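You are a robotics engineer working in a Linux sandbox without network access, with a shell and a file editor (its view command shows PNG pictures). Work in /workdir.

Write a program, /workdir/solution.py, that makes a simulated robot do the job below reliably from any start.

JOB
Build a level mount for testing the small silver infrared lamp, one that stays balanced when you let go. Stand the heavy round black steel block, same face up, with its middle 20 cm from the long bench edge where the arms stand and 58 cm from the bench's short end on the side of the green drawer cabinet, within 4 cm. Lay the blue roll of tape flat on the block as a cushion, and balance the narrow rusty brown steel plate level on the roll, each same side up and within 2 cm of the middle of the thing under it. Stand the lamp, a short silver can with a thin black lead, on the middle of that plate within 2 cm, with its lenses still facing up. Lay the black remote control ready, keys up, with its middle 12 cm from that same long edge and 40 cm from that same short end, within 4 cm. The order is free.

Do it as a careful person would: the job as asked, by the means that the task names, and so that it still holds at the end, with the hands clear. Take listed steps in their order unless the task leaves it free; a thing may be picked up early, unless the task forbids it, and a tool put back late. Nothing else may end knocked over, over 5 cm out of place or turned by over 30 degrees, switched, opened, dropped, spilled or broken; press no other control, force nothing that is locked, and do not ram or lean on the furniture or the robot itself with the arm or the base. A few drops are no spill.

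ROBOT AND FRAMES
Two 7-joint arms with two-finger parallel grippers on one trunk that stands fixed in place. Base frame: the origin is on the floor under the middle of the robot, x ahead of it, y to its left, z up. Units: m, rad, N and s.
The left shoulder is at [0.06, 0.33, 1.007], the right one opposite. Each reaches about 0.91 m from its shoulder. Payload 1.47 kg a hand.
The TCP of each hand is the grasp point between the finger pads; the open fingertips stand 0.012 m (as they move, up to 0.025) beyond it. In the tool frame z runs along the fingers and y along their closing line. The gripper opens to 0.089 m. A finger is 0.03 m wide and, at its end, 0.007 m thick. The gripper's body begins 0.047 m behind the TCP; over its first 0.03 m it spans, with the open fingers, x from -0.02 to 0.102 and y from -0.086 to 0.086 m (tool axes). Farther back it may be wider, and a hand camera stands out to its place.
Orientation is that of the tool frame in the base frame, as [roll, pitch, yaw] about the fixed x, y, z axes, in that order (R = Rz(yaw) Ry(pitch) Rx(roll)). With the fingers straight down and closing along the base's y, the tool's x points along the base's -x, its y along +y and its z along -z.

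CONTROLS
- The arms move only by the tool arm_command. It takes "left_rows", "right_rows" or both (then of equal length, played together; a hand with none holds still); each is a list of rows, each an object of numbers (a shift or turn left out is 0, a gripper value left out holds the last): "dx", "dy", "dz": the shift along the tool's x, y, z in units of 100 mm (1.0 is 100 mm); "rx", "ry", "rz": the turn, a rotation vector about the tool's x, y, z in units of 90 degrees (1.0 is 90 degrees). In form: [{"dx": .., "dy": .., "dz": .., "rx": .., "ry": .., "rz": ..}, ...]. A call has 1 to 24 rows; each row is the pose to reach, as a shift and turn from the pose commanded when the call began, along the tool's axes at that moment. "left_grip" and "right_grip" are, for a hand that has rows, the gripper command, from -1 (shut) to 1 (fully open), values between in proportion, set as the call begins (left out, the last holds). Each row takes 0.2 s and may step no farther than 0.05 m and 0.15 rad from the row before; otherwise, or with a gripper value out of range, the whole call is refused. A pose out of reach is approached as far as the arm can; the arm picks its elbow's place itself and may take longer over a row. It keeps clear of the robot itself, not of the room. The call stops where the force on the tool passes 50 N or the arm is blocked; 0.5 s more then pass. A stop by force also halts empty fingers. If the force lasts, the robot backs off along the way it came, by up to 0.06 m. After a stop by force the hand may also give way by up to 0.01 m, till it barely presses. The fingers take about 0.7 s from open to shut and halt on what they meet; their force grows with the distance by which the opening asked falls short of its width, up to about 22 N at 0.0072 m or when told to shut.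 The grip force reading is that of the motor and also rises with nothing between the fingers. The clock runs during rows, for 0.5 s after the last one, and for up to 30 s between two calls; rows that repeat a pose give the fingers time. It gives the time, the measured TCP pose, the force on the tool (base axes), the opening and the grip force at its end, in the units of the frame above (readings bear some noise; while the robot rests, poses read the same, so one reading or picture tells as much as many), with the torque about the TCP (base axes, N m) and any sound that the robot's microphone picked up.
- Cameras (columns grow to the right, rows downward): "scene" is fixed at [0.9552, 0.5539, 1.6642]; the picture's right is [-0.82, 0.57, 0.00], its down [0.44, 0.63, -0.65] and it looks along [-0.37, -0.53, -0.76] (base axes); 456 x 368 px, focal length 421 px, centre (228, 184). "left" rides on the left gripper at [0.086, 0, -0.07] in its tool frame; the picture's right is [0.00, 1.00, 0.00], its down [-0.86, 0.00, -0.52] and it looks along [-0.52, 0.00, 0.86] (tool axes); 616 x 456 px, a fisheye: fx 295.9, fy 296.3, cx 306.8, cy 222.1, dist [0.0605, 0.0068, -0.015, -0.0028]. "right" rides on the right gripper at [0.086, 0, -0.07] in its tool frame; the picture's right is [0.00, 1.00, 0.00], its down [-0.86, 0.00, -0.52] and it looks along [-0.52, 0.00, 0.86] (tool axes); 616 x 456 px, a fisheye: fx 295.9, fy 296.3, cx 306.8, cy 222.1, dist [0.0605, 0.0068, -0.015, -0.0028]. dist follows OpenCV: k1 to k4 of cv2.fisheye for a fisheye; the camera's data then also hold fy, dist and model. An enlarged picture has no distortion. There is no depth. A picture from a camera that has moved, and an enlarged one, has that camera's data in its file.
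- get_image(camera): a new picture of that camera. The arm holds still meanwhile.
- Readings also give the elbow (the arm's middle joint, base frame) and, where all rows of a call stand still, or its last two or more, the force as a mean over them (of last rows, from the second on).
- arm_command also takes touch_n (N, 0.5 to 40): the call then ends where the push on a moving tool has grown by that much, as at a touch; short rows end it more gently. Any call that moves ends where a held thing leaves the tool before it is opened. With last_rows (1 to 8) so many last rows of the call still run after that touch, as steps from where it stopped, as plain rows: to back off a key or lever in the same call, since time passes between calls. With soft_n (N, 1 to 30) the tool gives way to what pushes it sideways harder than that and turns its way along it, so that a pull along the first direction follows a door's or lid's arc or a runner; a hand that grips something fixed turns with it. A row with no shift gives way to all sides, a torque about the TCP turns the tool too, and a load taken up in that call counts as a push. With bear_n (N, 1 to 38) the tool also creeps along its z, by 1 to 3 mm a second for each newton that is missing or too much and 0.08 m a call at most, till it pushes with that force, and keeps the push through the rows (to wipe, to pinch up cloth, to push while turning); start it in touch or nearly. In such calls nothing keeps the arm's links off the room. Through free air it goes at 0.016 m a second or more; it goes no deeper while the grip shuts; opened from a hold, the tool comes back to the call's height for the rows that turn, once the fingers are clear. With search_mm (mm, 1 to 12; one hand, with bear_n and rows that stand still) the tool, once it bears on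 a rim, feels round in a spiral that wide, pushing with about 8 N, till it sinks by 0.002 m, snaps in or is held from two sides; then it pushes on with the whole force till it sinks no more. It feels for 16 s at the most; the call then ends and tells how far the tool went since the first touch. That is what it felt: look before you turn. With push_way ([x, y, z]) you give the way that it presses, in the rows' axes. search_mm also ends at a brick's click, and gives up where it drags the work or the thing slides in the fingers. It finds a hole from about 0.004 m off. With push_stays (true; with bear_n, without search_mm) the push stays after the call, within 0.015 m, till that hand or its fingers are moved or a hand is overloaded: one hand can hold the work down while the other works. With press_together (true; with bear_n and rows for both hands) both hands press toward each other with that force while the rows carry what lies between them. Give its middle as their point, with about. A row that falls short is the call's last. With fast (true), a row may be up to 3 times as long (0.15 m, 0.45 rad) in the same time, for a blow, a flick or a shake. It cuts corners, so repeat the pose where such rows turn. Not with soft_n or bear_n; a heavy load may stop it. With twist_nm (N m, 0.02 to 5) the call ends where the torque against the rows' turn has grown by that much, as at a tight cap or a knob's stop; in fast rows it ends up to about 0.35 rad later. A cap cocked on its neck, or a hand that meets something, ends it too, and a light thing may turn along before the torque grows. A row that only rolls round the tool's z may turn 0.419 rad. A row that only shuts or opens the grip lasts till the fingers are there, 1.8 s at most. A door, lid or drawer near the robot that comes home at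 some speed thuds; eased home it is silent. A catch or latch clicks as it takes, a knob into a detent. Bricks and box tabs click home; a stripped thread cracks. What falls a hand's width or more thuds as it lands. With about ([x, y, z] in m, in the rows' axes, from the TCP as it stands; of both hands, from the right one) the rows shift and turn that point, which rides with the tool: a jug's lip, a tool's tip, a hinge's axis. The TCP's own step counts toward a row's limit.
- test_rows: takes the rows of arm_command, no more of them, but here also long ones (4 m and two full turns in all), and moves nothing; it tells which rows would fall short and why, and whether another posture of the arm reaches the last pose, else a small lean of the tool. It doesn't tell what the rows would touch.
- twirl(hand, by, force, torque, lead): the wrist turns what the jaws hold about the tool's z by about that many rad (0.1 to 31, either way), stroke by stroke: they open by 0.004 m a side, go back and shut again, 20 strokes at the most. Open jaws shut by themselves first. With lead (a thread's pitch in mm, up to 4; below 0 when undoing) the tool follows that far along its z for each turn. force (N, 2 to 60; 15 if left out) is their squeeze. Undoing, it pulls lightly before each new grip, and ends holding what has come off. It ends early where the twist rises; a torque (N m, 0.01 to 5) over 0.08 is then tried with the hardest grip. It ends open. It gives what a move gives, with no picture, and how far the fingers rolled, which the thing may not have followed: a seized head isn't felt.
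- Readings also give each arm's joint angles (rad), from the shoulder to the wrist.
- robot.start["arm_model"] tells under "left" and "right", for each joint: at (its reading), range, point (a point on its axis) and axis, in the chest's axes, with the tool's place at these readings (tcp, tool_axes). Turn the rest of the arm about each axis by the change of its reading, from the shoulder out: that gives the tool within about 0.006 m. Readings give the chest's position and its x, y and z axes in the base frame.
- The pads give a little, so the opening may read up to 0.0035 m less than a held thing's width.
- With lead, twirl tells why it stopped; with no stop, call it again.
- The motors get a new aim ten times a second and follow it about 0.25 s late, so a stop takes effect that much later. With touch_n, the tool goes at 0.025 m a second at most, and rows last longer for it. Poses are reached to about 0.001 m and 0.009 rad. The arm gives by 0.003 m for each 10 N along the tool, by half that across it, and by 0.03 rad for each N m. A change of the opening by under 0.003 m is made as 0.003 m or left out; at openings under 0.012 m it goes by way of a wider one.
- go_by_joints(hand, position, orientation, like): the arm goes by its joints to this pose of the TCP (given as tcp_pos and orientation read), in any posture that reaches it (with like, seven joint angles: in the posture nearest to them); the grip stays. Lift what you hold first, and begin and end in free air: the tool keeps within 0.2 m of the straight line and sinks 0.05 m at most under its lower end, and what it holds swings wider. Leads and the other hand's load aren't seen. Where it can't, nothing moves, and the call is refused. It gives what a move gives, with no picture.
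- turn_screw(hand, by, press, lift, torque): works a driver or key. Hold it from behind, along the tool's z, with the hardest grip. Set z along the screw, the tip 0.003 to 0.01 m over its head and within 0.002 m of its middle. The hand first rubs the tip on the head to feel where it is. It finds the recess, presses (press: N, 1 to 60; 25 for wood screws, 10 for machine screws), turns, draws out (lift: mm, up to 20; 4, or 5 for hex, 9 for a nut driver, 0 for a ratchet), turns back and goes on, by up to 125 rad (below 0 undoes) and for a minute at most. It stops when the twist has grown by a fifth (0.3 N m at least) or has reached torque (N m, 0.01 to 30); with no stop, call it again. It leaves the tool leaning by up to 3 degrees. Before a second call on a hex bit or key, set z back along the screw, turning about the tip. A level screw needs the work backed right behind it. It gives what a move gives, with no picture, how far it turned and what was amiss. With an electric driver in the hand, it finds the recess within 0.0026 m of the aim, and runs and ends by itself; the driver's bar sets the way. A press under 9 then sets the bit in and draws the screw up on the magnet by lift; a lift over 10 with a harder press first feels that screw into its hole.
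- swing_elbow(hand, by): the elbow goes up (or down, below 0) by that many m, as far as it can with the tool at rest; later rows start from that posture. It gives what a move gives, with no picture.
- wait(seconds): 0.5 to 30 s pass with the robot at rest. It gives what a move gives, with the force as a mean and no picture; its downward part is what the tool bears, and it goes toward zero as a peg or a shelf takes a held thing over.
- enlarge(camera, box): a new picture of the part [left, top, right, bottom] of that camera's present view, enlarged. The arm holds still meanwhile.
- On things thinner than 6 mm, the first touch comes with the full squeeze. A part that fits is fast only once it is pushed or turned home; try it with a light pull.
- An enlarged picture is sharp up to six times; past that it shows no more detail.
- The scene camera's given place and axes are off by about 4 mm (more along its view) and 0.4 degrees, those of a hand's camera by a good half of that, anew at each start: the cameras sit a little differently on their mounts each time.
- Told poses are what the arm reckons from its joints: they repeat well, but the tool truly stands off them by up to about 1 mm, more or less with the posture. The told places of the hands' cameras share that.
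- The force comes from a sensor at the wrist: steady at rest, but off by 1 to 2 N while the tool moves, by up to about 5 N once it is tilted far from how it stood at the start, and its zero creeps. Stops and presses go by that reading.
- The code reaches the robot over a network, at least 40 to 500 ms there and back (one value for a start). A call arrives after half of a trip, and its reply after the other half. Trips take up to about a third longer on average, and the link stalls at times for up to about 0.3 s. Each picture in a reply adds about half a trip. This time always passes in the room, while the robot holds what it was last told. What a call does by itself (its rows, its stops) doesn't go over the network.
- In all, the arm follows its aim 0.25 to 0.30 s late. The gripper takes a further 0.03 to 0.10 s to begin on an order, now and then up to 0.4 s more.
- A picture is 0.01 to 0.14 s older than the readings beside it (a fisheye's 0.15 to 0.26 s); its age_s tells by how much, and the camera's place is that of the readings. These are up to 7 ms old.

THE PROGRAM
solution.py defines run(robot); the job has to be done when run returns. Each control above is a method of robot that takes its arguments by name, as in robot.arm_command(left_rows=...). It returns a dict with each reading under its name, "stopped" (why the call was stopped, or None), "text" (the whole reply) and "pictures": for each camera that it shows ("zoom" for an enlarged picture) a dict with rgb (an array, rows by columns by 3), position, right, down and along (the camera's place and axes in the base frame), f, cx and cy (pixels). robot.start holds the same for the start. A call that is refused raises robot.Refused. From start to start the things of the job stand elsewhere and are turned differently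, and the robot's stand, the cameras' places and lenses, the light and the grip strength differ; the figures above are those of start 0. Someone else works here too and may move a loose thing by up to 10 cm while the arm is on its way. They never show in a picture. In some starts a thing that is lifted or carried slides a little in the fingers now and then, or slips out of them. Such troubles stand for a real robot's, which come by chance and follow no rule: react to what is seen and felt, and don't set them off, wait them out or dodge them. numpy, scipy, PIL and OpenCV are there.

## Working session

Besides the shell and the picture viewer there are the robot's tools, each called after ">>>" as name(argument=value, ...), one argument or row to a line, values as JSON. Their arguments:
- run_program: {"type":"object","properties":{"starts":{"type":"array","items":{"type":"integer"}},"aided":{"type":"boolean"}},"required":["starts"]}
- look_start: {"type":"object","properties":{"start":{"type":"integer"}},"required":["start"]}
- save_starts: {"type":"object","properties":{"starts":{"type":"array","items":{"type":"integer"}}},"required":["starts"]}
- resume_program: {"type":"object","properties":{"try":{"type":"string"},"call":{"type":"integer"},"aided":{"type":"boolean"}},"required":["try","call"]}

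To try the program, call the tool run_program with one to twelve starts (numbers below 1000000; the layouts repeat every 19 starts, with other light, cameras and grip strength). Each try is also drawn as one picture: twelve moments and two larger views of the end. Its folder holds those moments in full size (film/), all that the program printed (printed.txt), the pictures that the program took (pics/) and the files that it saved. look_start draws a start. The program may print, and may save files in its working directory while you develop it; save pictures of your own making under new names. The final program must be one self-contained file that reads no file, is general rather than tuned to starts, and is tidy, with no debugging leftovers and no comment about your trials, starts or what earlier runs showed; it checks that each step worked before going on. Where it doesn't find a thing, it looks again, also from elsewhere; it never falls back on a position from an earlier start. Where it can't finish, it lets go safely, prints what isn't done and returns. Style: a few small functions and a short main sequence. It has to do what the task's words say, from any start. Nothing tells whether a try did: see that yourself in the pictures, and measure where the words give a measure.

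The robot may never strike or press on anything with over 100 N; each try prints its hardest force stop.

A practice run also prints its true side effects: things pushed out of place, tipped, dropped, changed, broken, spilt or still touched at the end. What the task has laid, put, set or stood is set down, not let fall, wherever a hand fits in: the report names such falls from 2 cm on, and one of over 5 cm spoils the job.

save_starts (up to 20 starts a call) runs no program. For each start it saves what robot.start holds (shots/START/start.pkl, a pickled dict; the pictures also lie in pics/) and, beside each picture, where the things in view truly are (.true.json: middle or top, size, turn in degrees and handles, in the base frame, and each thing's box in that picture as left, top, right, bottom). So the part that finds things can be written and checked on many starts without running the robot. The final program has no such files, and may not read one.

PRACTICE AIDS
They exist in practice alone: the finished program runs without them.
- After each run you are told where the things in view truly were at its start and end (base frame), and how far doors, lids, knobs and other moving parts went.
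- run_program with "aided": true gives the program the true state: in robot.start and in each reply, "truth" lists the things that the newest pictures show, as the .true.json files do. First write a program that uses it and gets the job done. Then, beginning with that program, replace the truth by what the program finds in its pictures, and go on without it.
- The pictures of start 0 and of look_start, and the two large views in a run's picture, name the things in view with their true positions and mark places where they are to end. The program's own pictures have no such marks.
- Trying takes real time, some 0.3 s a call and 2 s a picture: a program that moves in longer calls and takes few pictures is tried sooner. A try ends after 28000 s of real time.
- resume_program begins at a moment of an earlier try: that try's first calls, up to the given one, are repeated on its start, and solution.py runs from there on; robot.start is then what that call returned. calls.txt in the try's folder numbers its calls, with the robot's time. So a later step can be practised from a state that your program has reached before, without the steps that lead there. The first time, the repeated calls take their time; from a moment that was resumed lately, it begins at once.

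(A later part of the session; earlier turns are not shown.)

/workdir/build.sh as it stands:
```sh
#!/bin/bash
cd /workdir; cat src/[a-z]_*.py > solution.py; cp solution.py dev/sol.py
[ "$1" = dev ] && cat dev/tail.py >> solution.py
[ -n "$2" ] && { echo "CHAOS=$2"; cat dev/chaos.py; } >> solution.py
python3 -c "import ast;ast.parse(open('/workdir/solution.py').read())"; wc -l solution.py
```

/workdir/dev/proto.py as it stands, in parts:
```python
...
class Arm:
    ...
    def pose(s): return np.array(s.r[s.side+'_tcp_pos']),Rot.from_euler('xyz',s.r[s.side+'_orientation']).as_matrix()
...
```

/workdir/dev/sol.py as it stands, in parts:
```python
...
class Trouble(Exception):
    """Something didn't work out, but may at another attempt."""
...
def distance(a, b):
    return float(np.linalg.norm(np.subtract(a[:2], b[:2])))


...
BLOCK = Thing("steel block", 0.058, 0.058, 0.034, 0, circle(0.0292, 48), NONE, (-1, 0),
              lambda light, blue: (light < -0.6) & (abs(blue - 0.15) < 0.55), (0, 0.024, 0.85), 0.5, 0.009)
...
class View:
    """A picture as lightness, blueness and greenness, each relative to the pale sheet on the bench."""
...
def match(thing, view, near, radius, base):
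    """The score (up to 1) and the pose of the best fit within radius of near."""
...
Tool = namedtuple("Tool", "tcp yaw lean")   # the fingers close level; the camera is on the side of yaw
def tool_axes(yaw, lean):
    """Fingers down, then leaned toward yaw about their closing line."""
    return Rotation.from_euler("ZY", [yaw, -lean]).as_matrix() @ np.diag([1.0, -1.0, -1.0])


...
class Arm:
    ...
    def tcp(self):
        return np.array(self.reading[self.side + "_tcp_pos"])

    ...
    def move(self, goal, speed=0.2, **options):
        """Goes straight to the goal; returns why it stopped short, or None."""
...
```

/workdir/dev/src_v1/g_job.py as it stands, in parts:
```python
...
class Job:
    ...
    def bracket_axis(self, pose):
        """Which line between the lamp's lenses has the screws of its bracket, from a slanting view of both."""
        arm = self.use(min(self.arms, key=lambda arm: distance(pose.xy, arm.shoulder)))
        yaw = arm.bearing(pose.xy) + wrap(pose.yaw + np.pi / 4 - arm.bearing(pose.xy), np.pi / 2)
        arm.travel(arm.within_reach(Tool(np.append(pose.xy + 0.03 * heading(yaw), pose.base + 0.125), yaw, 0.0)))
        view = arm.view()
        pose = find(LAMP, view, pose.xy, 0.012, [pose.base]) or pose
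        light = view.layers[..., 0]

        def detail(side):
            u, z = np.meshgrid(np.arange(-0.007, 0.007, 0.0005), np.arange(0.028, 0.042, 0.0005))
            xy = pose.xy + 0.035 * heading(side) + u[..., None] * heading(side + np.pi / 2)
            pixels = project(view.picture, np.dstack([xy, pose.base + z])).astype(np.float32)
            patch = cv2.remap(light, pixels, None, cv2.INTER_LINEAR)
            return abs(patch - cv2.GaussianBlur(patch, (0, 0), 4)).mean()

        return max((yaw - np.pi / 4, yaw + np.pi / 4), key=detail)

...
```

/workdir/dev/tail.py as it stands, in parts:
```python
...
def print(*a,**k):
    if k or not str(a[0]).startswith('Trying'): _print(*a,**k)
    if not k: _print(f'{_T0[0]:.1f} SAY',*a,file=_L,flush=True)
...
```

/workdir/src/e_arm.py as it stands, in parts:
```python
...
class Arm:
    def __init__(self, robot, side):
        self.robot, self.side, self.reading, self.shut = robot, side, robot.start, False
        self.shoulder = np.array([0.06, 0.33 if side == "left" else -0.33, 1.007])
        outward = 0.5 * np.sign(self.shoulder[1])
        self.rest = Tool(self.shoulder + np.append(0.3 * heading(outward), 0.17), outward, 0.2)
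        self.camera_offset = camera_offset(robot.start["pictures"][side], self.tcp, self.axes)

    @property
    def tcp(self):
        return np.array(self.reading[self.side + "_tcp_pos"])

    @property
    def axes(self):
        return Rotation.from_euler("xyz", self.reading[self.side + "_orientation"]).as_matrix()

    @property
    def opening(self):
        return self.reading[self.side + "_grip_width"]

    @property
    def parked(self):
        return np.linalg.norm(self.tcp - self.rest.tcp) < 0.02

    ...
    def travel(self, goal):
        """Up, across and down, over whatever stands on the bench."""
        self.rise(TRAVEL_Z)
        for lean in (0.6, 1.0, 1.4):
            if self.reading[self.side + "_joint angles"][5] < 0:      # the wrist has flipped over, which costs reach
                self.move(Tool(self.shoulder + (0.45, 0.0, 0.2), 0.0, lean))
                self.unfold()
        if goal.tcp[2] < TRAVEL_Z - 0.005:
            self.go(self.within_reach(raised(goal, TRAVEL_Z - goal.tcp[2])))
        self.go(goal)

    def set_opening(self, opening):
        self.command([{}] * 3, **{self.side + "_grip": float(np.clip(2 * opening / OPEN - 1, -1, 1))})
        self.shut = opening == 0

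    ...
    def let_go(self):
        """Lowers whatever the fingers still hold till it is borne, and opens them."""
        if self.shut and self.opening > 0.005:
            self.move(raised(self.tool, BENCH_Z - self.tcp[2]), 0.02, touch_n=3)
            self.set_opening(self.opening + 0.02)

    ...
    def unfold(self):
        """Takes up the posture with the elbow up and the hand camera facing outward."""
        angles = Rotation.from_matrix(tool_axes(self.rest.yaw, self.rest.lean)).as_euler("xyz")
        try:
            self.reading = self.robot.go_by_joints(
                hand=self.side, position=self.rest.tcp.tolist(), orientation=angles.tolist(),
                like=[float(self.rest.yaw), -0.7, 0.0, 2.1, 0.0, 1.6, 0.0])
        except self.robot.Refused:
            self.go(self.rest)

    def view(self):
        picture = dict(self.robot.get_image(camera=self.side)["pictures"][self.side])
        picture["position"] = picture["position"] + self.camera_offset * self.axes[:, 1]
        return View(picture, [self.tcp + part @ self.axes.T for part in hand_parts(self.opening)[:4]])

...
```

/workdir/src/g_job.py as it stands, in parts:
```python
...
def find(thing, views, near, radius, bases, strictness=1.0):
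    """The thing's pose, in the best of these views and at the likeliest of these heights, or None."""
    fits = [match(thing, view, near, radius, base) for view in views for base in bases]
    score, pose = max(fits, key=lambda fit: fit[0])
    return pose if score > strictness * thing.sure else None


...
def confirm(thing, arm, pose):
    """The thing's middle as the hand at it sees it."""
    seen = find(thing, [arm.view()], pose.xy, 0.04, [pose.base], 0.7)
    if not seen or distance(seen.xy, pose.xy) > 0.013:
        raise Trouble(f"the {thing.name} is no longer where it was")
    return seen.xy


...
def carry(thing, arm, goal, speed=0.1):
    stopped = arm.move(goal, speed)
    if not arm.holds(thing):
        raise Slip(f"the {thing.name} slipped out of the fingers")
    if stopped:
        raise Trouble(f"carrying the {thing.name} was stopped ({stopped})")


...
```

```bash
cd /workdir && python3 - <<'E'
import glob,re,numpy as np,pickle
for d in sorted(glob.glob('runs/0[12]*_start*')):
    try: L=open(d+'/log.txt').read().split('\n')
    except: continue
    for s,sy in (('l',.33),('r',-.33)):
        prev=None; was=False; plan=''
        for l in L:
            if ' PLAN ' in l: plan=l[:75]
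            if re.match(r'\S+\s+'+s+r' \d+ ',l) and ' q ' in l:
                q=eval(re.search(r" q (\[.*?\])",l)[1]); p=eval(re.search(r"(\[[^\[]*?\]) F ",l)[1])
                b=np.arctan2(p[1]-sy,p[0]-.06); w=abs(q[0]+b)>1.5 and abs(q[2])>1.3
                cur=f"{l.split()[0]} {np.round(p,2).tolist()} b{b:.1f} {q}"
                if w and not was: print(d[5:],s,plan,'\n    ',prev,'\n    ',cur)
                if was and not w: print('     back:',cur)
                was=w; prev=cur
E
```

```text
016_start31 r 147.2 PLAN steel block right yaw/lean/end [30.0, 0.0, 30.0] off 0.0 lift 0. 
     250.2 [0.48, -0.14, 1.12] b0.4 [-1.8, 0.6, 2.4, 2.1, -0.5, 1.1, 0.4] 
     253.3 [0.32, -0.47, 1.18] b-0.5 [-2.4, 1.0, 2.6, 2.0, -0.6, 1.8, 0.7]
     back: 267.3 [0.76, -0.18, 1.01] b0.2 [-0.5, 0.7, 1.0, 1.4, -0.8, 0.8, 0.4]
016_start31 r 147.2 PLAN steel block right yaw/lean/end [30.0, 0.0, 30.0] off 0.0 lift 0. 
     280.2 [0.48, -0.15, 1.12] b0.4 [-1.7, 0.6, 2.4, 2.1, -0.6, 1.1, 0.5] 
     283.1 [0.32, -0.47, 1.18] b-0.5 [-2.3, 1.0, 2.6, 2.0, -0.6, 1.9, 0.7]
     back: 300.1 [0.76, -0.17, 1.01] b0.2 [-0.5, 0.8, 1.1, 1.4, -0.9, 0.9, 0.5]
016_start31 r 147.2 PLAN steel block right yaw/lean/end [30.0, 0.0, 30.0] off 0.0 lift 0. 
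     310.8 [0.48, -0.14, 1.12] b0.4 [-1.6, 0.7, 2.3, 2.1, -0.7, 1.1, 0.5] 
     313.8 [0.32, -0.47, 1.18] b-0.5 [-2.2, 1.1, 2.6, 2.0, -0.7, 1.9, 0.8]
     back: 329.2 [0.76, -0.17, 1.01] b0.2 [-0.6, 0.8, 1.2, 1.4, -1.0, 0.9, 0.5]
016_start31 r 147.2 PLAN steel block right yaw/lean/end [30.0, 0.0, 30.0] off 0.0 lift 0. 
     338.6 [0.48, -0.15, 1.12] b0.4 [-1.5, 0.7, 2.3, 2.1, -0.8, 1.2, 0.6] 
     341.6 [0.32, -0.47, 1.18] b-0.5 [-2.2, 1.1, 2.6, 2.0, -0.7, 2.0, 0.8]
     back: 356.8 [0.76, -0.17, 1.01] b0.2 [-0.6, 0.9, 1.3, 1.4, -1.2, 1.0, 0.6]
016_start31 r 147.2 PLAN steel block right yaw/lean/end [30.0, 0.0, 30.0] off 0.0 lift 0. 
     367.0 [0.48, -0.14, 1.12] b0.4 [-1.4, 0.8, 2.3, 2.1, -0.8, 1.2, 0.6] 
     370.1 [0.32, -0.48, 1.18] b-0.5 [-2.1, 1.1, 2.6, 2.0, -0.8, 2.0, 0.9]
     back: 386.1 [0.76, -0.17, 1.01] b0.2 [-0.6, 1.0, 1.4, 1.4, -1.2, 1.0, 0.6]
016_start31 r 147.2 PLAN steel block right yaw/lean/end [30.0, 0.0, 30.0] off 0.0 lift 0. 
     397.0 [0.48, -0.15, 1.12] b0.4 [-1.4, 0.9, 2.2, 2.1, -0.9, 1.3, 0.7] 
     400.1 [0.32, -0.47, 1.18] b-0.5 [-2.1, 1.1, 2.6, 2.0, -0.8, 2.0, 0.9]
     back: 415.0 [0.76, -0.17, 1.01] b0.2 [-0.6, 1.0, 1.4, 1.4, -1.3, 1.1, 0.6]
016_start31 r 147.2 PLAN steel block right yaw/lean/end [30.0, 0.0, 30.0] off 0.0 lift 0. 
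     423.7 [0.48, -0.15, 1.12] b0.4 [-1.3, 0.9, 2.2, 2.1, -1.0, 1.3, 0.7] 
     427.5 [0.33, -0.47, 1.18] b-0.5 [-2.0, 1.2, 2.6, 2.0, -0.8, 2.1, 0.9]
     back: 444.5 [0.76, -0.17, 1.01] b0.2 [-0.6, 1.1, 1.5, 1.4, -1.4, 1.1, 0.6]
016_start31 r 147.2 PLAN steel block right yaw/lean/end [30.0, 0.0, 30.0] off 0.0 lift 0. 
     454.9 [0.48, -0.15, 1.12] b0.4 [-1.2, 1.0, 2.2, 2.1, -1.0, 1.4, 0.7] 
     457.9 [0.32, -0.47, 1.18] b-0.5 [-2.0, 1.2, 2.6, 2.0, -0.8, 2.1, 1.0]
     back: 473.5 [0.76, -0.17, 1.01] b0.2 [-0.6, 1.1, 1.6, 1.4, -1.4, 1.2, 0.6]
016_start31 r 147.2 PLAN steel block right yaw/lean/end [30.0, 0.0, 30.0] off 0.0 lift 0. 
     482.9 [0.48, -0.15, 1.12] b0.4 [-1.2, 1.0, 2.2, 2.1, -1.1, 1.5, 0.7] 
     485.9 [0.32, -0.47, 1.18] b-0.5 [-1.9, 1.2, 2.6, 2.0, -0.8, 2.1, 1.0]
     back: 502.2 [0.76, -0.17, 1.01] b0.2 [-0.6, 1.2, 1.6, 1.4, -1.5, 1.2, 0.6]
016_start31 r 147.2 PLAN steel block right yaw/lean/end [30.0, 0.0, 30.0] off 0.0 lift 0. 
     513.4 [0.48, -0.15, 1.12] b0.4 [-1.1, 1.1, 2.2, 2.1, -1.1, 1.5, 0.8] 
     517.2 [0.32, -0.47, 1.18] b-0.5 [-1.9, 1.2, 2.6, 2.0, -0.9, 2.2, 1.0]
     back: 537.5 [0.45, -0.17, 1.06] b0.4 [-1.2, 1.2, 2.3, 2.3, -1.1, 1.5, 0.8]
016_start31 r 671.8 PLAN steel plate right yaw/lean/end [28.0, 0.0, 28.0] off 0.0 lift 0. 
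     695.9 [0.54, -0.15, 1.01] b0.4 [-0.8, 1.0, 1.8, 1.7, -1.0, 1.7, 0.5] 
     699.5 [0.32, -0.47, 1.18] b-0.5 [-1.9, 1.2, 2.6, 2.0, -0.8, 2.1, 1.0]
     back: 713.9 [0.45, -0.17, 1.06] b0.4 [-1.3, 1.2, 2.3, 2.3, -1.1, 1.5, 0.8]
016_start31 r 848.8 PLAN steel plate right yaw/lean/end [28.0, 0.0, 28.0] off 0.0 lift 0. 
     872.1 [0.53, -0.14, 1.01] b0.4 [-0.8, 0.9, 1.8, 1.7, -0.9, 1.6, 0.5] 
     875.0 [0.32, -0.47, 1.18] b-0.5 [-2.0, 1.2, 2.6, 2.0, -0.8, 2.1, 0.9]
     back: 886.9 [0.45, -0.17, 1.06] b0.4 [-1.4, 1.1, 2.3, 2.3, -1.0, 1.4, 0.8]
016_start31 r 1018.8 PLAN steel plate right yaw/lean/end [28.0, 0.0, 29.0] off 0.0 lift 0 
     1042.3 [0.52, -0.13, 1.01] b0.4 [-0.8, 0.8, 1.7, 1.8, -0.8, 1.5, 0.5] 
     1046.0 [0.32, -0.47, 1.18] b-0.5 [-2.1, 1.1, 2.6, 2.0, -0.8, 2.0, 0.9]
     back: 1060.2 [0.45, -0.17, 1.06] b0.4 [-1.4, 1.0, 2.3, 2.3, -1.0, 1.3, 0.7]
016_start31 r 1065.2 PLAN steel plate right yaw/lean/end [29.0, 0.0, 29.0] off 0.0 lift 0 
     1080.6 [0.53, -0.09, 1.01] b0.5 [-0.6, 0.8, 1.6, 1.6, -0.8, 1.5, 0.5] 
     1083.6 [0.32, -0.47, 1.18] b-0.5 [-2.0, 1.2, 2.6, 2.0, -0.8, 2.0, 0.9]
     back: 1098.4 [0.45, -0.17, 1.06] b0.4 [-1.4, 1.0, 2.3, 2.3, -1.0, 1.3, 0.7]
016_start31 r 1228.7 PLAN steel plate right yaw/lean/end [33.0, 0.0, 30.0] off 0.0 lift 0 
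     1252.2 [0.55, -0.15, 1.01] b0.3 [-0.8, 0.7, 1.6, 1.7, -0.7, 1.5, 0.3] 
     1255.1 [0.32, -0.47, 1.18] b-0.5 [-2.2, 1.1, 2.6, 2.0, -0.7, 2.0, 0.8]
     back: 1269.3 [0.45, -0.17, 1.06] b0.4 [-1.6, 0.9, 2.3, 2.3, -0.9, 1.2, 0.7]
016_start31 r 1274.2 PLAN steel plate right yaw/lean/end [29.0, 0.0, 29.0] off 0.0 lift 0 
     1302.0 [0.45, -0.17, 1.06] b0.4 [-1.6, 0.8, 2.3, 2.3, -0.8, 1.1, 0.6] 
     1304.9 [0.32, -0.47, 1.18] b-0.5 [-2.2, 1.1, 2.6, 2.0, -0.7, 1.9, 0.8]
     back: 1346.3 [0.43, -0.16, 1.01] b0.4 [-1.6, 0.8, 2.3, 2.5, -0.9, 1.0, 0.7]
016_start31 r 1308.9 PLAN remote control left yaw/lean/end [1.0, 5.0, -30.0] off -0.024 l 
     1346.3 [0.43, -0.16, 1.01] b0.4 [-1.6, 0.8, 2.3, 2.5, -0.9, 1.0, 0.7] 
     1349.4 [0.32, -0.47, 1.18] b-0.5 [-2.2, 1.1, 2.6, 2.0, -0.7, 1.9, 0.8]
016_start35 l 237.3 PLAN infrared lamp left yaw/lean/end [-30.0, 0.0, -31.0] off 0.0 lift 
     239.4 [0.55, 0.05, 1.05] b-0.5 [1.7, -0.2, -1.1, 2.1, -0.3, 0.6, 0.2] 
     241.6 [0.62, 0.28, 1.01] b-0.1 [2.4, -0.5, -2.1, 1.5, -0.4, 1.4, -0.2]
018_start23 l 562.7 PLAN roll of tape right yaw/lean/end [20.0, 0.0, 20.0] off 0.0 lift 0 
     573.6 [0.58, 0.1, 1.01] b-0.4 [1.9, -0.1, -1.5, 2.1, -0.1, 0.5, 0.1] 
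     574.5 [0.58, 0.1, 1.0] b-0.4 [2.0, -0.0, -1.6, 2.1, -0.1, 0.5, 0.1]
     back: 576.3 [0.58, 0.1, 1.01] b-0.4 [1.8, -0.0, -1.4, 2.1, -0.1, 0.5, 0.0]
018_start23 l 585.4 PLAN roll of tape right yaw/lean/end [20.0, 0.0, 20.0] off 0.0 lift 0 
     579.6 [0.32, 0.47, 1.18] b0.5 [0.7, -1.0, -0.5, 2.0, -0.6, 1.8, 0.7] 
     596.3 [0.59, 0.11, 1.01] b-0.4 [2.0, -0.0, -1.6, 2.1, -0.1, 0.5, 0.0]
     back: 597.1 [0.58, 0.1, 1.01] b-0.4 [1.9, -0.1, -1.4, 2.1, -0.1, 0.5, 0.1]
018_start23 l 630.7 PLAN roll of tape right yaw/lean/end [20.0, 0.0, 20.0] off 0.0 lift 0 
     641.3 [0.58, 0.1, 1.01] b-0.4 [1.9, -0.0, -1.5, 2.1, -0.1, 0.5, 0.1] 
     642.4 [0.58, 0.1, 1.0] b-0.4 [2.0, -0.0, -1.6, 2.1, -0.1, 0.5, 0.1]
     back: 643.4 [0.58, 0.1, 1.01] b-0.4 [1.9, -0.0, -1.5, 2.1, -0.1, 0.5, 0.0]
018_start23 l 652.2 PLAN roll of tape right yaw/lean/end [20.0, 0.0, 20.0] off 0.0 lift 0 
     646.8 [0.32, 0.47, 1.18] b0.5 [0.7, -1.0, -0.5, 2.0, -0.6, 1.8, 0.7] 
     662.8 [0.58, 0.1, 1.01] b-0.4 [2.0, -0.1, -1.5, 2.1, -0.2, 0.5, 0.1]
     back: 664.6 [0.58, 0.1, 1.01] b-0.4 [1.9, -0.1, -1.5, 2.1, -0.2, 0.5, 0.1]
018_start23 r 39.0 PLAN roll of tape right yaw/lean/end [-0.0, 55.0, 10.0] off 0.0 lift 0 
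     54.5 [0.88, -0.07, 0.94] b0.3 [0.4, 1.1, -0.1, 0.9, -0.7, 0.3, 0.9] 
     58.8 [0.61, -0.14, 0.94] b0.3 [1.5, 0.8, -1.5, 2.3, -0.9, -0.7, 1.5]
     back: 70.6 [0.68, -0.18, 1.02] b0.2 [0.6, 1.0, -1.3, 0.8, -1.9, -1.3, 2.7]
018_start23 r 173.7 PLAN steel block right yaw/lean/end [30.0, 10.0, 30.0] off 0.0 lift 0 
     192.8 [0.32, -0.47, 1.18] b-0.5 [1.1, 0.5, -2.3, 1.6, -2.6, -1.7, 2.5] 
     195.4 [0.5, -0.21, 1.06] b0.3 [1.4, 0.7, -1.8, 1.8, -2.2, -1.3, 2.3]
     back: 197.1 [0.59, -0.15, 1.04] b0.3 [1.1, 0.8, -1.6, 1.4, -2.0, -1.3, 2.4]
018_start23 r 198.5 PLAN roll of tape right yaw/lean/end [20.0, 0.0, 20.0] off 0.0 lift 0 
     205.6 [0.32, -0.47, 1.18] b-0.5 [1.2, 0.4, -2.3, 1.6, -2.7, -1.6, 2.6] 
     217.6 [0.5, -0.21, 1.06] b0.3 [1.5, 0.6, -1.8, 1.8, -2.3, -1.2, 2.4]
     back: 220.0 [0.59, -0.15, 1.05] b0.3 [1.1, 0.8, -1.5, 1.4, -2.1, -1.2, 2.5]
018_start23 r 221.2 PLAN roll of tape right yaw/lean/end [20.0, 0.0, 20.0] off 0.0 lift 0 
     229.0 [0.32, -0.47, 1.18] b-0.5 [1.2, 0.4, -2.3, 1.6, -2.7, -1.6, 2.6] 
     238.8 [0.5, -0.21, 1.06] b0.3 [1.5, 0.6, -1.8, 1.8, -2.3, -1.2, 2.4]
     back: 240.4 [0.59, -0.15, 1.04] b0.3 [1.1, 0.7, -1.5, 1.4, -2.1, -1.2, 2.5]
018_start23 r 241.9 PLAN roll of tape right yaw/lean/end [20.0, 0.0, 20.0] off 0.0 lift 0 
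     248.6 [0.32, -0.47, 1.18] b-0.5 [1.2, 0.4, -2.3, 1.6, -2.7, -1.6, 2.6] 
     258.5 [0.5, -0.21, 1.06] b0.3 [1.4, 0.6, -1.8, 1.8, -2.3, -1.2, 2.4]
     back: 260.1 [0.59, -0.15, 1.05] b0.3 [1.1, 0.7, -1.5, 1.4, -2.1, -1.2, 2.5]
018_start23 r 261.5 PLAN roll of tape right yaw/lean/end [20.0, 0.0, 20.0] off 0.0 lift 0 
     269.6 [0.32, -0.47, 1.18] b-0.5 [1.3, 0.4, -2.3, 1.6, -2.8, -1.6, 2.7] 
     280.3 [0.5, -0.22, 1.06] b0.3 [1.5, 0.5, -1.7, 1.8, -2.4, -1.1, 2.5]
     back: 282.9 [0.58, -0.15, 1.05] b0.3 [1.1, 0.7, -1.4, 1.4, -2.2, -1.2, 2.5]
018_start23 r 284.3 PLAN roll of tape right yaw/lean/end [20.0, 0.0, 20.0] off 0.0 lift 0 
     291.1 [0.32, -0.47, 1.18] b-0.5 [1.2, 0.4, -2.3, 1.6, -2.7, -1.6, 2.6] 
     302.7 [0.5, -0.21, 1.06] b0.3 [1.5, 0.6, -1.8, 1.8, -2.3, -1.2, 2.4]
     back: 304.5 [0.59, -0.15, 1.04] b0.3 [1.1, 0.7, -1.5, 1.4, -2.1, -1.2, 2.5]
018_start23 r 305.9 PLAN roll of tape right yaw/lean/end [20.0, 0.0, 20.0] off 0.0 lift 0 
     313.6 [0.32, -0.47, 1.18] b-0.5 [1.2, 0.5, -2.3, 1.6, -2.7, -1.6, 2.6] 
     325.1 [0.5, -0.22, 1.06] b0.2 [1.4, 0.6, -1.8, 1.8, -2.3, -1.2, 2.4]
     back: 328.3 [0.59, -0.15, 1.04] b0.3 [1.1, 0.8, -1.5, 1.4, -2.1, -1.2, 2.5]
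018_start23 r 329.7 PLAN roll of tape right yaw/lean/end [20.0, 0.0, 20.0] off 0.0 lift 0 
     336.6 [0.32, -0.47, 1.18] b-0.5 [1.2, 0.5, -2.3, 1.6, -2.7, -1.6, 2.6] 
     348.0 [0.5, -0.22, 1.06] b0.3 [1.5, 0.6, -1.8, 1.8, -2.3, -1.2, 2.4]
     back: 350.6 [0.59, -0.15, 1.04] b0.3 [1.1, 0.8, -1.5, 1.4, -2.1, -1.2, 2.5]
018_start23 r 351.9 PLAN roll of tape right yaw/lean/end [20.0, 0.0, 20.0] off 0.0 lift 0 
     358.7 [0.32, -0.47, 1.18] b-0.5 [1.2, 0.5, -2.3, 1.6, -2.7, -1.6, 2.6] 
     370.5 [0.5, -0.21, 1.06] b0.3 [1.5, 0.6, -1.8, 1.8, -2.3, -1.2, 2.4]
     back: 372.1 [0.59, -0.15, 1.05] b0.3 [1.1, 0.7, -1.5, 1.4, -2.1, -1.2, 2.5]
018_start23 r 373.7 PLAN roll of tape right yaw/lean/end [20.0, 0.0, 20.0] off 0.0 lift 0 
     381.4 [0.32, -0.47, 1.18] b-0.5 [1.2, 0.5, -2.2, 1.6, -2.7, -1.6, 2.6] 
     395.4 [0.5, -0.21, 1.06] b0.3 [1.5, 0.6, -1.8, 1.8, -2.3, -1.2, 2.4]
     back: 397.2 [0.58, -0.15, 1.04] b0.3 [1.1, 0.8, -1.5, 1.4, -2.1, -1.2, 2.5]
018_start23 r 398.8 PLAN roll of tape right yaw/lean/end [20.0, 0.0, 20.0] off 0.0 lift 0 
     406.8 [0.32, -0.47, 1.18] b-0.5 [1.2, 0.4, -2.3, 1.6, -2.7, -1.6, 2.6] 
     420.0 [0.5, -0.21, 1.06] b0.3 [1.5, 0.6, -1.8, 1.8, -2.3, -1.2, 2.4]
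     back: 421.6 [0.59, -0.15, 1.05] b0.3 [1.1, 0.7, -1.5, 1.4, -2.1, -1.2, 2.5]
018_start23 r 423.0 PLAN roll of tape right yaw/lean/end [20.0, 0.0, 20.0] off 0.0 lift 0 
     430.1 [0.32, -0.48, 1.18] b-0.5 [1.2, 0.4, -2.2, 1.6, -2.7, -1.6, 2.6] 
     442.6 [0.5, -0.21, 1.06] b0.3 [1.5, 0.6, -1.8, 1.8, -2.3, -1.2, 2.4]
     back: 445.0 [0.59, -0.15, 1.05] b0.3 [1.1, 0.7, -1.5, 1.4, -2.1, -1.2, 2.5]
018_start23 r 447.0 PLAN roll of tape right yaw/lean/end [20.0, 0.0, 20.0] off 0.0 lift 0 
     454.1 [0.32, -0.47, 1.18] b-0.5 [1.2, 0.4, -2.3, 1.6, -2.7, -1.6, 2.6] 
     465.7 [0.5, -0.22, 1.06] b0.3 [1.5, 0.6, -1.8, 1.8, -2.3, -1.2, 2.4]
     back: 467.3 [0.58, -0.15, 1.04] b0.3 [1.1, 0.7, -1.5, 1.4, -2.1, -1.2, 2.5]
018_start23 r 468.9 PLAN roll of tape right yaw/lean/end [20.0, 0.0, 20.0] off 0.0 lift 0 
     476.6 [0.32, -0.47, 1.18] b-0.5 [1.2, 0.4, -2.3, 1.6, -2.7, -1.6, 2.6] 
     489.8 [0.5, -0.21, 1.06] b0.3 [1.5, 0.6, -1.8, 1.8, -2.3, -1.2, 2.4]
     back: 491.4 [0.59, -0.15, 1.05] b0.3 [1.1, 0.8, -1.5, 1.4, -2.1, -1.2, 2.5]
018_start23 r 493.0 PLAN roll of tape right yaw/lean/end [20.0, 0.0, 20.0] off 0.0 lift 0 
     500.1 [0.32, -0.47, 1.18] b-0.5 [1.2, 0.4, -2.3, 1.6, -2.7, -1.6, 2.6] 
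     513.6 [0.5, -0.22, 1.06] b0.3 [1.4, 0.6, -1.8, 1.8, -2.3, -1.2, 2.4]
     back: 515.9 [0.58, -0.15, 1.04] b0.3 [1.1, 0.7, -1.5, 1.4, -2.1, -1.2, 2.5]
018_start23 r 517.1 PLAN roll of tape right yaw/lean/end [20.0, 0.0, 20.0] off 0.0 lift 0 
     524.9 [0.32, -0.47, 1.18] b-0.5 [1.2, 0.4, -2.3, 1.6, -2.7, -1.6, 2.6] 
     536.7 [0.5, -0.22, 1.06] b0.3 [1.5, 0.6, -1.8, 1.8, -2.3, -1.2, 2.4]
     back: 538.3 [0.58, -0.15, 1.04] b0.3 [1.1, 0.7, -1.5, 1.4, -2.1, -1.2, 2.5]
018_start23 r 539.7 PLAN roll of tape right yaw/lean/end [20.0, 0.0, 20.0] off 0.0 lift 0 
     547.5 [0.32, -0.47, 1.18] b-0.5 [1.2, 0.5, -2.3, 1.6, -2.7, -1.6, 2.6] 
     559.4 [0.5, -0.22, 1.06] b0.3 [1.5, 0.6, -1.8, 1.8, -2.3, -1.2, 2.4]
     back: 561.2 [0.58, -0.15, 1.04] b0.3 [1.1, 0.8, -1.5, 1.4, -2.1, -1.2, 2.5]
018_start23 r 562.7 PLAN roll of tape right yaw/lean/end [20.0, 0.0, 20.0] off 0.0 lift 0 
     570.3 [0.32, -0.47, 1.18] b-0.5 [1.2, 0.5, -2.3, 1.6, -2.7, -1.6, 2.6] 
     582.4 [0.5, -0.21, 1.06] b0.3 [1.5, 0.6, -1.8, 1.8, -2.3, -1.2, 2.4]
     back: 584.0 [0.58, -0.15, 1.04] b0.3 [1.1, 0.8, -1.5, 1.4, -2.1, -1.2, 2.5]
018_start23 r 585.4 PLAN roll of tape right yaw/lean/end [20.0, 0.0, 20.0] off 0.0 lift 0 
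     592.2 [0.32, -0.47, 1.18] b-0.5 [1.2, 0.5, -2.3, 1.6, -2.7, -1.6, 2.6] 
     604.6 [0.5, -0.21, 1.06] b0.3 [1.4, 0.6, -1.8, 1.8, -2.3, -1.2, 2.4]
     back: 606.2 [0.59, -0.15, 1.04] b0.3 [1.1, 0.7, -1.5, 1.4, -2.1, -1.2, 2.5]
018_start23 r 607.6 PLAN roll of tape right yaw/lean/end [20.0, 0.0, 20.0] off 0.0 lift 0 
     614.4 [0.32, -0.47, 1.18] b-0.5 [1.2, 0.5, -2.3, 1.6, -2.7, -1.6, 2.6] 
     626.7 [0.5, -0.21, 1.06] b0.3 [1.5, 0.6, -1.8, 1.8, -2.3, -1.2, 2.4]
     back: 628.5 [0.58, -0.15, 1.04] b0.3 [1.1, 0.7, -1.5, 1.4, -2.1, -1.2, 2.5]
018_start23 r 630.7 PLAN roll of tape right yaw/lean/end [20.0, 0.0, 20.0] off 0.0 lift 0 
     637.9 [0.32, -0.47, 1.18] b-0.5 [1.2, 0.4, -2.3, 1.6, -2.7, -1.6, 2.6] 
     649.2 [0.5, -0.21, 1.06] b0.3 [1.5, 0.6, -1.8, 1.8, -2.3, -1.2, 2.4]
     back: 650.8 [0.59, -0.15, 1.04] b0.3 [1.1, 0.7, -1.5, 1.4, -2.1, -1.2, 2.5]
018_start23 r 652.2 PLAN roll of tape right yaw/lean/end [20.0, 0.0, 20.0] off 0.0 lift 0 
     659.5 [0.32, -0.47, 1.18] b-0.5 [1.2, 0.4, -2.3, 1.6, -2.7, -1.6, 2.6] 
     670.4 [0.5, -0.21, 1.06] b0.3 [1.5, 0.6, -1.8, 1.8, -2.3, -1.2, 2.4]
     back: 672.0 [0.59, -0.15, 1.04] b0.3 [1.1, 0.8, -1.5, 1.4, -2.1, -1.2, 2.5]
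018_start23 r 673.5 PLAN roll of tape right yaw/lean/end [20.0, 0.0, 20.0] off 0.0 lift 0 
     680.4 [0.32, -0.48, 1.18] b-0.5 [1.2, 0.4, -2.3, 1.6, -2.7, -1.6, 2.6] 
     690.4 [0.5, -0.21, 1.06] b0.3 [1.5, 0.6, -1.8, 1.8, -2.3, -1.2, 2.4]
     back: 692.1 [0.59, -0.15, 1.04] b0.3 [1.1, 0.7, -1.5, 1.4, -2.1, -1.2, 2.5]
018_start23 r 693.5 PLAN roll of tape right yaw/lean/end [20.0, 0.0, 20.0] off 0.0 lift 0 
     700.6 [0.32, -0.47, 1.18] b-0.5 [1.2, 0.4, -2.2, 1.6, -2.7, -1.6, 2.6] 
     713.5 [0.5, -0.21, 1.06] b0.3 [1.5, 0.6, -1.8, 1.8, -2.3, -1.2, 2.4]
     back: 715.1 [0.58, -0.15, 1.04] b0.3 [1.1, 0.7, -1.5, 1.4, -2.1, -1.2, 2.5]
019_start19 l 255.0 PLAN steel plate left yaw/lean/end [-35.0, 0.0, -30.0] off -0.0119999 
     284.5 [0.61, 0.13, 1.01] b-0.4 [1.0, 0.6, -1.0, 1.4, 0.5, 1.4, -0.5] 
     286.4 [0.58, 0.13, 1.05] b-0.4 [2.2, 0.2, -1.9, 2.1, 0.4, 0.7, -0.3]
     back: 294.3 [0.52, -0.02, 1.06] b-0.7 [2.0, -0.1, -1.3, 2.0, -0.2, 0.6, 0.1]
019_start19 l 343.1 PLAN infrared lamp left yaw/lean/end [-28.0, 0.0, -28.0] off 0.0 lift 
     345.5 [0.58, 0.13, 1.05] b-0.4 [1.7, -0.3, -1.2, 2.1, -0.4, 0.7, 0.3] 
     347.8 [0.67, 0.38, 1.01] b0.1 [2.4, -0.7, -2.1, 1.2, -0.6, 1.5, -0.2]
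     back: 376.2 [0.59, 0.14, 1.11] b-0.4 [1.7, -0.3, -1.2, 1.9, -0.4, 0.8, 0.3]
019_start23 l 222.8 PLAN remote control left yaw/lean/end [-87.0, 15.0, -50.0] off -0.011 
     229.3 [0.32, 0.47, 1.18] b0.5 [0.5, -0.9, -0.5, 2.1, -0.5, 1.7, 0.5] 
     233.5 [0.62, 0.1, 1.01] b-0.4 [2.6, -0.6, -2.0, 1.5, -0.4, 1.2, -0.9]
     back: 280.6 [0.32, 0.47, 1.18] b0.5 [1.4, -1.3, -0.5, 2.0, -0.9, 2.3, 1.1]
019_start23 l 330.8 PLAN infrared lamp left yaw/lean/end [-30.0, 10.0, -30.0] off 0.0 lif 
     338.0 [0.67, 0.23, 0.95] b-0.2 [2.4, -1.4, -1.3, 1.5, -1.4, 1.7, 0.3] 
     341.0 [0.67, 0.23, 0.91] b-0.2 [2.3, -1.4, -1.4, 1.6, -1.5, 1.6, 0.3]
     back: 346.1 [0.67, 0.23, 0.98] b-0.2 [2.4, -1.3, -1.3, 1.5, -1.4, 1.7, 0.3]
019_start23 l 330.8 PLAN infrared lamp left yaw/lean/end [-30.0, 10.0, -30.0] off 0.0 lif 
     348.5 [0.64, 0.08, 0.98] b-0.4 [2.7, -1.3, -1.3, 1.4, -1.4, 1.7, 0.5] 
     350.9 [0.62, -0.02, 0.98] b-0.6 [3.0, -1.2, -1.4, 1.2, -1.4, 1.7, 0.6]
     back: 359.0 [0.59, -0.0, 1.1] b-0.6 [2.6, -1.2, -1.2, 1.6, -1.5, 1.5, 0.7]
019_start23 r 38.8 PLAN roll of tape right yaw/lean/end [0.0, 55.0, 10.0] off 0.0 lift 0. 
     53.3 [0.88, -0.07, 0.94] b0.3 [0.3, 1.1, -0.1, 0.9, -0.8, 0.3, 1.0] 
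     57.5 [0.61, -0.14, 0.94] b0.3 [1.5, 0.8, -1.5, 2.3, -0.9, -0.7, 1.5]
     back: 70.8 [0.32, -0.47, 1.18] b-0.5 [1.2, 0.5, -2.2, 1.6, -2.7, -1.6, 2.6]
019_start26 r 159.0 PLAN roll of tape right yaw/lean/end [20.0, 25.0, 20.0] off 0.0 lift  
     160.8 [0.65, 0.06, 1.02] b0.6 [-1.9, -0.6, 2.3, 1.5, 0.6, 0.7, -0.4] 
     162.9 [0.63, -0.2, 1.01] b0.2 [-1.8, -0.2, 1.9, 2.0, 0.4, 0.7, -0.4]
     back: 180.8 [0.62, -0.09, 1.01] b0.4 [-1.7, -0.3, 2.0, 2.0, 0.4, 0.6, -0.3]
019_start34 l 197.5 PLAN remote control left yaw/lean/end [46.0, 0.0, -0.0] off -0.036000 
     206.0 [0.35, 0.65, 0.91] b0.8 [0.6, -0.3, -1.4, 2.3, -0.3, 1.0, 0.2] 
     208.0 [0.35, 0.65, 0.89] b0.8 [0.7, -0.2, -1.5, 2.3, -0.3, 0.9, 0.2]
     back: 212.9 [0.35, 0.65, 0.96] b0.8 [0.5, -0.4, -1.2, 2.2, -0.4, 1.1, 0.3]
021_start42 l 223.6 PLAN remote control left yaw/lean/end [-87.0, 20.0, -60.0] off 0.0 li 
     229.1 [0.32, 0.47, 1.18] b0.5 [0.5, -0.9, -0.5, 2.0, -0.5, 1.7, 0.5] 
     233.1 [0.62, 0.09, 1.01] b-0.4 [2.6, -0.7, -1.9, 1.5, -0.4, 1.2, -0.9]
     back: 275.7 [0.32, 0.47, 1.18] b0.5 [1.3, -1.2, -0.5, 1.9, -0.9, 2.2, 1.0]
```

```bash
cd /workdir && cp dev/sol.py solution.py && cat >> solution.py <<'E'

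def run(robot):
    for side,sg in (("left",1),("right",-1)):
      arm=Arm(robot,side)
      q=lambda: np.round(arm.reading[side+"_joint angles"],1).tolist()
      T=lambda x,y,yaw,lean,z=1.03: Tool(np.array([x,sg*y,z]),sg*np.radians(yaw),np.radians(lean))
      for q1 in ((-0.5,0.0) if sg>0 else (0.0,)):
        def unfold():
            angles = Rotation.from_matrix(tool_axes(arm.rest.yaw, arm.rest.lean)).as_euler("xyz")
            try: arm.reading = robot.go_by_joints(hand=side, position=arm.rest.tcp.tolist(), orientation=angles.tolist(), like=[sg*q1, -0.7, 0.0, 2.1, 0.0, 1.6, 0.0])
            except robot.Refused as e: print('refused',str(e)[:60])
        for seq in ([T(.62,.09,-87,20),T(.51,0,-73,20),T(.55,-.16,-60,20)],[T(.62,.15,-100,40),T(.55,-.1,-60,40)],[T(.6,.3,70,30),T(.55,0,-10,30)],
                    [T(.58,.13,-20,27,1.05),T(.67,.38,-28,0),T(.6,.13,-28,0),T(.58,.13,-20,27,1.05),T(.67,.38,-28,0)]):
            unfold(); out=[q()[:3]]
            for t in seq:
                arm.move(t); out.append(q()[:3]+[q()[5]])
            arm.move(arm.rest); out.append(q()[:3])
            print(side,q1,*out)
E
```

```text
(no output)
```

>>> run_program(
  starts=[42],
  aided=true,
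)

```text
start 42: the program ran to its end; ended at 176 s after 60 calls; force stops 0; side effects: none; picture: runs/022_start42/film.png
truly, at the start (base frame, m): round steel block middle [0.721, -0.172, 0.88], turned 161.0 degrees; test area top [0.56, -0.13, 0.86], turned -90.0 degrees; insulating tape middle [0.888, -0.07, 0.872], turned -154.0 degrees; rusty steel plate middle [0.525, -0.254, 0.863], turned -90.0 degrees; infrared lamp middle [0.668, 0.227, 0.895], turned -90.0 degrees; remote control middle [0.62, 0.088, 0.866], turned -177.0 degrees; camera stand middle [0.498, 0.194, 0.893], turned to -0.0 degrees (shut 0.0, open 70.0); pink power jack middle [0.436, 0.201, 0.866], turned -169.0 degrees; extension jack middle [0.486, 0.094, 0.866], turned 173.0 degrees; camera B2 video jack middle [0.437, 0.216, 0.867], turned -180.0 degrees; wing nut middle [0.525, 0.19, 0.873], turned to -0.0 degrees (shut 0.0, open 90.0); extension plug middle [0.531, 0.065, 0.865], turned -14.0 degrees; bullet camera middle [0.539, 0.235, 0.892], turned -104.0 degrees; black extension lead middle [0.547, 0.138, 0.863]; wing nut middle [0.546, 0.312, 0.91], turned to 0.0 degrees (shut 0.0, open 90.0); camera stand middle [0.516, 0.319, 0.891], turned to 4.6 degrees (shut 0.0, open 70.0)
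truly, at the end (base frame, m): round steel block middle [0.721, -0.172, 0.88], turned 161.0 degrees; test area top [0.56, -0.13, 0.86], turned -90.0 degrees; insulating tape middle [0.888, -0.07, 0.872], turned -154.0 degrees; rusty steel plate middle [0.525, -0.254, 0.863], turned -90.0 degrees; infrared lamp middle [0.668, 0.227, 0.895], turned -90.0 degrees; remote control middle [0.62, 0.088, 0.866], turned -177.0 degrees; small hook middle [0.459, 0.576, 0.886], turned -90.0 degrees; thin black lead middle [0.478, 0.579, 0.889]; marker pen middle [0.478, -0.46, 0.869], turned -87.0 degrees; white terminal plug middle [0.516, 0.494, 0.889], turned 123.0 degrees; thin black lead middle [0.481, 0.588, 0.889]; big hank's outer power plug middle [0.52, 0.477, 0.887], turned 91.0 degrees; big hank's power jack middle [0.501, 0.557, 0.887], turned -36.0 degrees; thin white lead middle [0.505, 0.544, 0.883]; camera B1 video jack middle [0.49, 0.416, 0.867], turned 67.0 degrees; red power jack middle [0.497, 0.428, 0.867], turned 143.0 degrees
truly, parts that move: camera stand turns from 0 (shut) to 70 (open) degrees: -0 at the start, -0 to -0 on the way, -0 at the end; wing nut turns from 0 (shut) to 90 (open) degrees: -0 at the start, -0 to -0 on the way, -0 at the end; wing nut turns from 0 (shut) to 90 (open) degrees: 0 at the start, 0 to 0 on the way, 0 at the end; camera stand turns from 0 (shut) to 70 (open) degrees: 4.6 at the start, 4.6 to 4.6 on the way, 4.6 at the end; wing nut turns from 0 (shut) to 90 (open) degrees: -0 at the start, -0 to -0 on the way, -0 at the end; camera stand turns from 0 (shut) to 70 (open) degrees: -0 at the start, -0 to 4.6 on the way, -0 at the end; lamp bracket turns from 0 (shut) to 80 (open) degrees: 0 at the start, 0 to 0 on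 the way, 0 at the end; recorder switch turns from -12 (shut) to 12 (open) degrees: -12 at the start, -12 to -12 on the way, -12 at the end
left -0.5 [-0.5, -0.7, -0.0] [0.1, 0.4, 0.2, 1.2] [0.3, 0.1, 0.3, 0.9] [0.6, 0.5, 0.2, 1.0] [-0.0, -0.7, -0.2]
left -0.5 [-0.5, -0.7, -0.0] [0.2, 0.4, -0.2, 1.5] [0.7, 0.2, -0.0, 0.5] [0.1, -0.8, -0.3]
left -0.5 [-0.5, -0.7, -0.0] [-0.6, 0.2, 0.9, 1.3] [-0.5, 0.2, 1.2, 0.8] [-0.6, -0.7, 0.0]
left -0.5 [-0.5, -0.7, -0.0] [-0.1, -0.1, 0.5, 0.7] [-0.2, 0.5, 0.3, 1.5] [0.0, 0.4, 0.4, 1.4] [-0.1, -0.1, 0.4, 0.7] [-0.2, 0.5, 0.2, 1.5] [-0.5, -0.7, 0.0]
left 0.0 [-0.2, -0.7, -0.2] [0.3, 0.4, -0.1, 1.2] [0.5, 0.1, 0.0, 1.0] [0.7, 0.5, 0.0, 1.0] [0.2, -0.8, -0.4]
left 0.0 [-0.2, -0.7, -0.2] [0.4, 0.5, -0.5, 1.5] [1.1, 0.2, -0.4, 0.5] [0.4, -0.8, -0.4]
left 0.0 [-0.2, -0.7, -0.2] [-0.2, 0.2, 0.6, 1.3] [-0.1, 0.1, 0.7, 0.7] [-0.3, -0.7, -0.1]
left 0.0 [-0.2, -0.7, -0.2] [0.2, -0.1, 0.2, 0.7] [-0.1, 0.5, 0.0, 1.5] [0.2, 0.3, 0.1, 1.4] [0.2, -0.1, 0.1, 0.7] [-0.0, 0.5, -0.1, 1.5] [-0.3, -0.7, -0.1]
right 0.0 [-0.2, -0.7, -0.2] [0.4, 0.4, -0.1, 1.2] [0.6, 0.1, -0.0, 1.0] [0.7, 0.5, 0.0, 1.0] [0.2, -0.8, -0.4]
right 0.0 [-0.2, -0.7, -0.2] [0.4, 0.5, -0.5, 1.6] [1.1, 0.2, -0.4, 0.5] [0.4, -0.8, -0.4]
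right 0.0 [-0.2, -0.7, -0.2] [-0.3, 0.2, 0.6, 1.3] [-0.1, 0.1, 0.8, 0.7] [-0.3, -0.7, -0.1]
right 0.0 [-0.2, -0.7, -0.2] [0.2, -0.1, 0.2, 0.7] [-0.1, 0.5, 0.0, 1.5] [0.2, 0.3, 0.1, 1.4] [0.2, -0.1, 0.1, 0.7] [-0.0, 0.5, -0.1, 1.4] [-0.2, -0.7, -0.1]
```

```bash
cd /workdir && python3 - <<'E'
import glob,re,numpy as np,pickle,sys
sys.path.insert(0,'dev')
from sol import *
for d,ns in (('runs/021_start32',(12,14,15,19,23)),('runs/019_start34',(15,)),('runs/021_start42',(15,)),('runs/016_start20',(15,))):
    V=pickle.load(open(d+'/views.pkl','rb'))
    for n in ns:
        p,parts,tr=V[n]; v=View(p,parts); c=np.array(tr['round steel block']['centre'][:2])
        print(d,n,round(p['position'][2],3),[(dz,round(match(BLOCK,v,c,.04,.86+dz)[0],2)) for dz in (-.003,0,.003,.006,.009,.012)])
E
```

```text
runs/021_start32 12 1.129 [(-0.003, 0.78), (0, 0.81), (0.003, 0.83), (0.006, 0.84), (0.009, 0.83), (0.012, 0.82)]
runs/021_start32 14 1.059 [(-0.003, 0.65), (0, 0.73), (0.003, 0.81), (0.006, 0.85), (0.009, 0.86), (0.012, 0.84)]
runs/021_start32 15 1.004 [(-0.003, 0.25), (0, 0.35), (0.003, 0.46), (0.006, 0.53), (0.009, 0.55), (0.012, 0.53)]
runs/021_start32 19 1.004 [(-0.003, 0.26), (0, 0.34), (0.003, 0.45), (0.006, 0.51), (0.009, 0.54), (0.012, 0.54)]
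runs/021_start32 23 1.004 [(-0.003, 0.25), (0, 0.33), (0.003, 0.43), (0.006, 0.52), (0.009, 0.55), (0.012, 0.54)]
runs/019_start34 15 0.96 [(-0.003, 0.69), (0, 0.55), (0.003, 0.46), (0.006, 0.39), (0.009, 0.39), (0.012, 0.23)]
runs/021_start42 15 0.977 [(-0.003, 0.66), (0, 0.59), (0.003, 0.59), (0.006, 0.59), (0.009, 0.55), (0.012, 0.51)]
runs/016_start20 15 0.961 [(-0.003, 0.58), (0, 0.64), (0.003, 0.64), (0.006, 0.56), (0.009, 0.51), (0.012, 0.42)]
```

```bash
cd /workdir && python3 - <<'E'
def sub(p,*pairs):
    s=open(p).read()
    for a,b in pairs:
        assert s.count(a)==1,(p,a); s=s.replace(a,b)
    open(p,'w').write(s)
sub('src/e_arm.py',
('''        for lean in (0.6, 1.0, 1.4):
            if self.reading[self.side + "_joint angles"][5] < 0:      # the wrist has flipped over, which costs reach
''','''        for lean in (0.6, 1.0, 1.4):
            if self.twisted:
'''),
('''    @property
    def tool(self):''','''    @property
    def twisted(self):
        """Whether the upper arm has wound up or the wrist has flipped over, which costs reach."""
        joints = self.reading[self.side + "_joint angles"]
        return abs(joints[2]) > 1.2 or joints[5] < 0

    @property
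    def tool(self):'''),
("like=[float(self.rest.yaw), -0.7,","like=[0.0, -0.7,"),
('''        if self.shut and self.opening > 0.005:
''','''        if self.shut:
            self.set_opening(0)      # empty fingers take a moment to meet
        if self.shut and self.opening > 0.005:
'''))
sub('src/g_job.py',
('''    seen = find(thing, [arm.view()], pose.xy, 0.04, [pose.base], 0.7)
    if not seen or distance(seen.xy, pose.xy) > 0.013:
        raise Trouble(f"the {thing.name} is no longer where it was")
    return seen.xy
''','''    view = arm.view()
    for base in (pose.base, pose.base + 0.007):      # it may lie on a lead
        seen = find(thing, [view], pose.xy, 0.04, [base], 0.7)
        if seen and distance(seen.xy, pose.xy) < 0.013:
            return seen.xy
    raise Trouble(f"the {thing.name} is no longer where it was")
'''),
('''    if stopped:
        raise Trouble(f"carrying the {thing.name} was stopped ({stopped})")
''','''    if stopped or np.linalg.norm(arm.tcp - goal.tcp) > 0.015:
        raise Trouble(f"carrying the {thing.name} fell short ({stopped or 'out of reach'})")
'''))
E
./build.sh dev; cat dev/chaos.py
```

```text
967 solution.py

# ---- practice only: staged drops beside the stack, to exercise the recovery
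_todo={n:1 for n in CHAOS}; _W=[]
_wi=Workplace.__init__
def _winit(s,r): _wi(s,r); _W.append(s)
Workplace.__init__=_winit
_carry=carry
def carry(thing,arm,goal,speed=0.1):
    if _todo.get(thing.name) and speed==0.08 and distance(goal.tcp,arm.tcp)>0.07 and distance(goal.tcp,_W[0].bench.spot(*BLOCK_SPOT))<0.04:
        _rng=np.random.default_rng(int(abs(arm.tcp[0]*1e6)))
        _todo[thing.name]-=1
        d=_rng.uniform(*CHAOS[thing.name]); t=arm.tool; sh=1-d/distance(goal.tcp,arm.tcp)
        mid=Tool(*(a+sh*(b-a) for a,b in zip(t,goal)))
        arm.move(mid,speed); arm.set_opening(thing.width+0.006); arm.set_opening(0)
        _log('CHAOS',thing.name,round(d,3),'dir-yaw',round(np.degrees(wrap(np.arctan2(*(goal.tcp-t.tcp)[1::-1])-goal.yaw))))
        goal=arm.tool
    return _carry(thing,arm,goal,speed)
```

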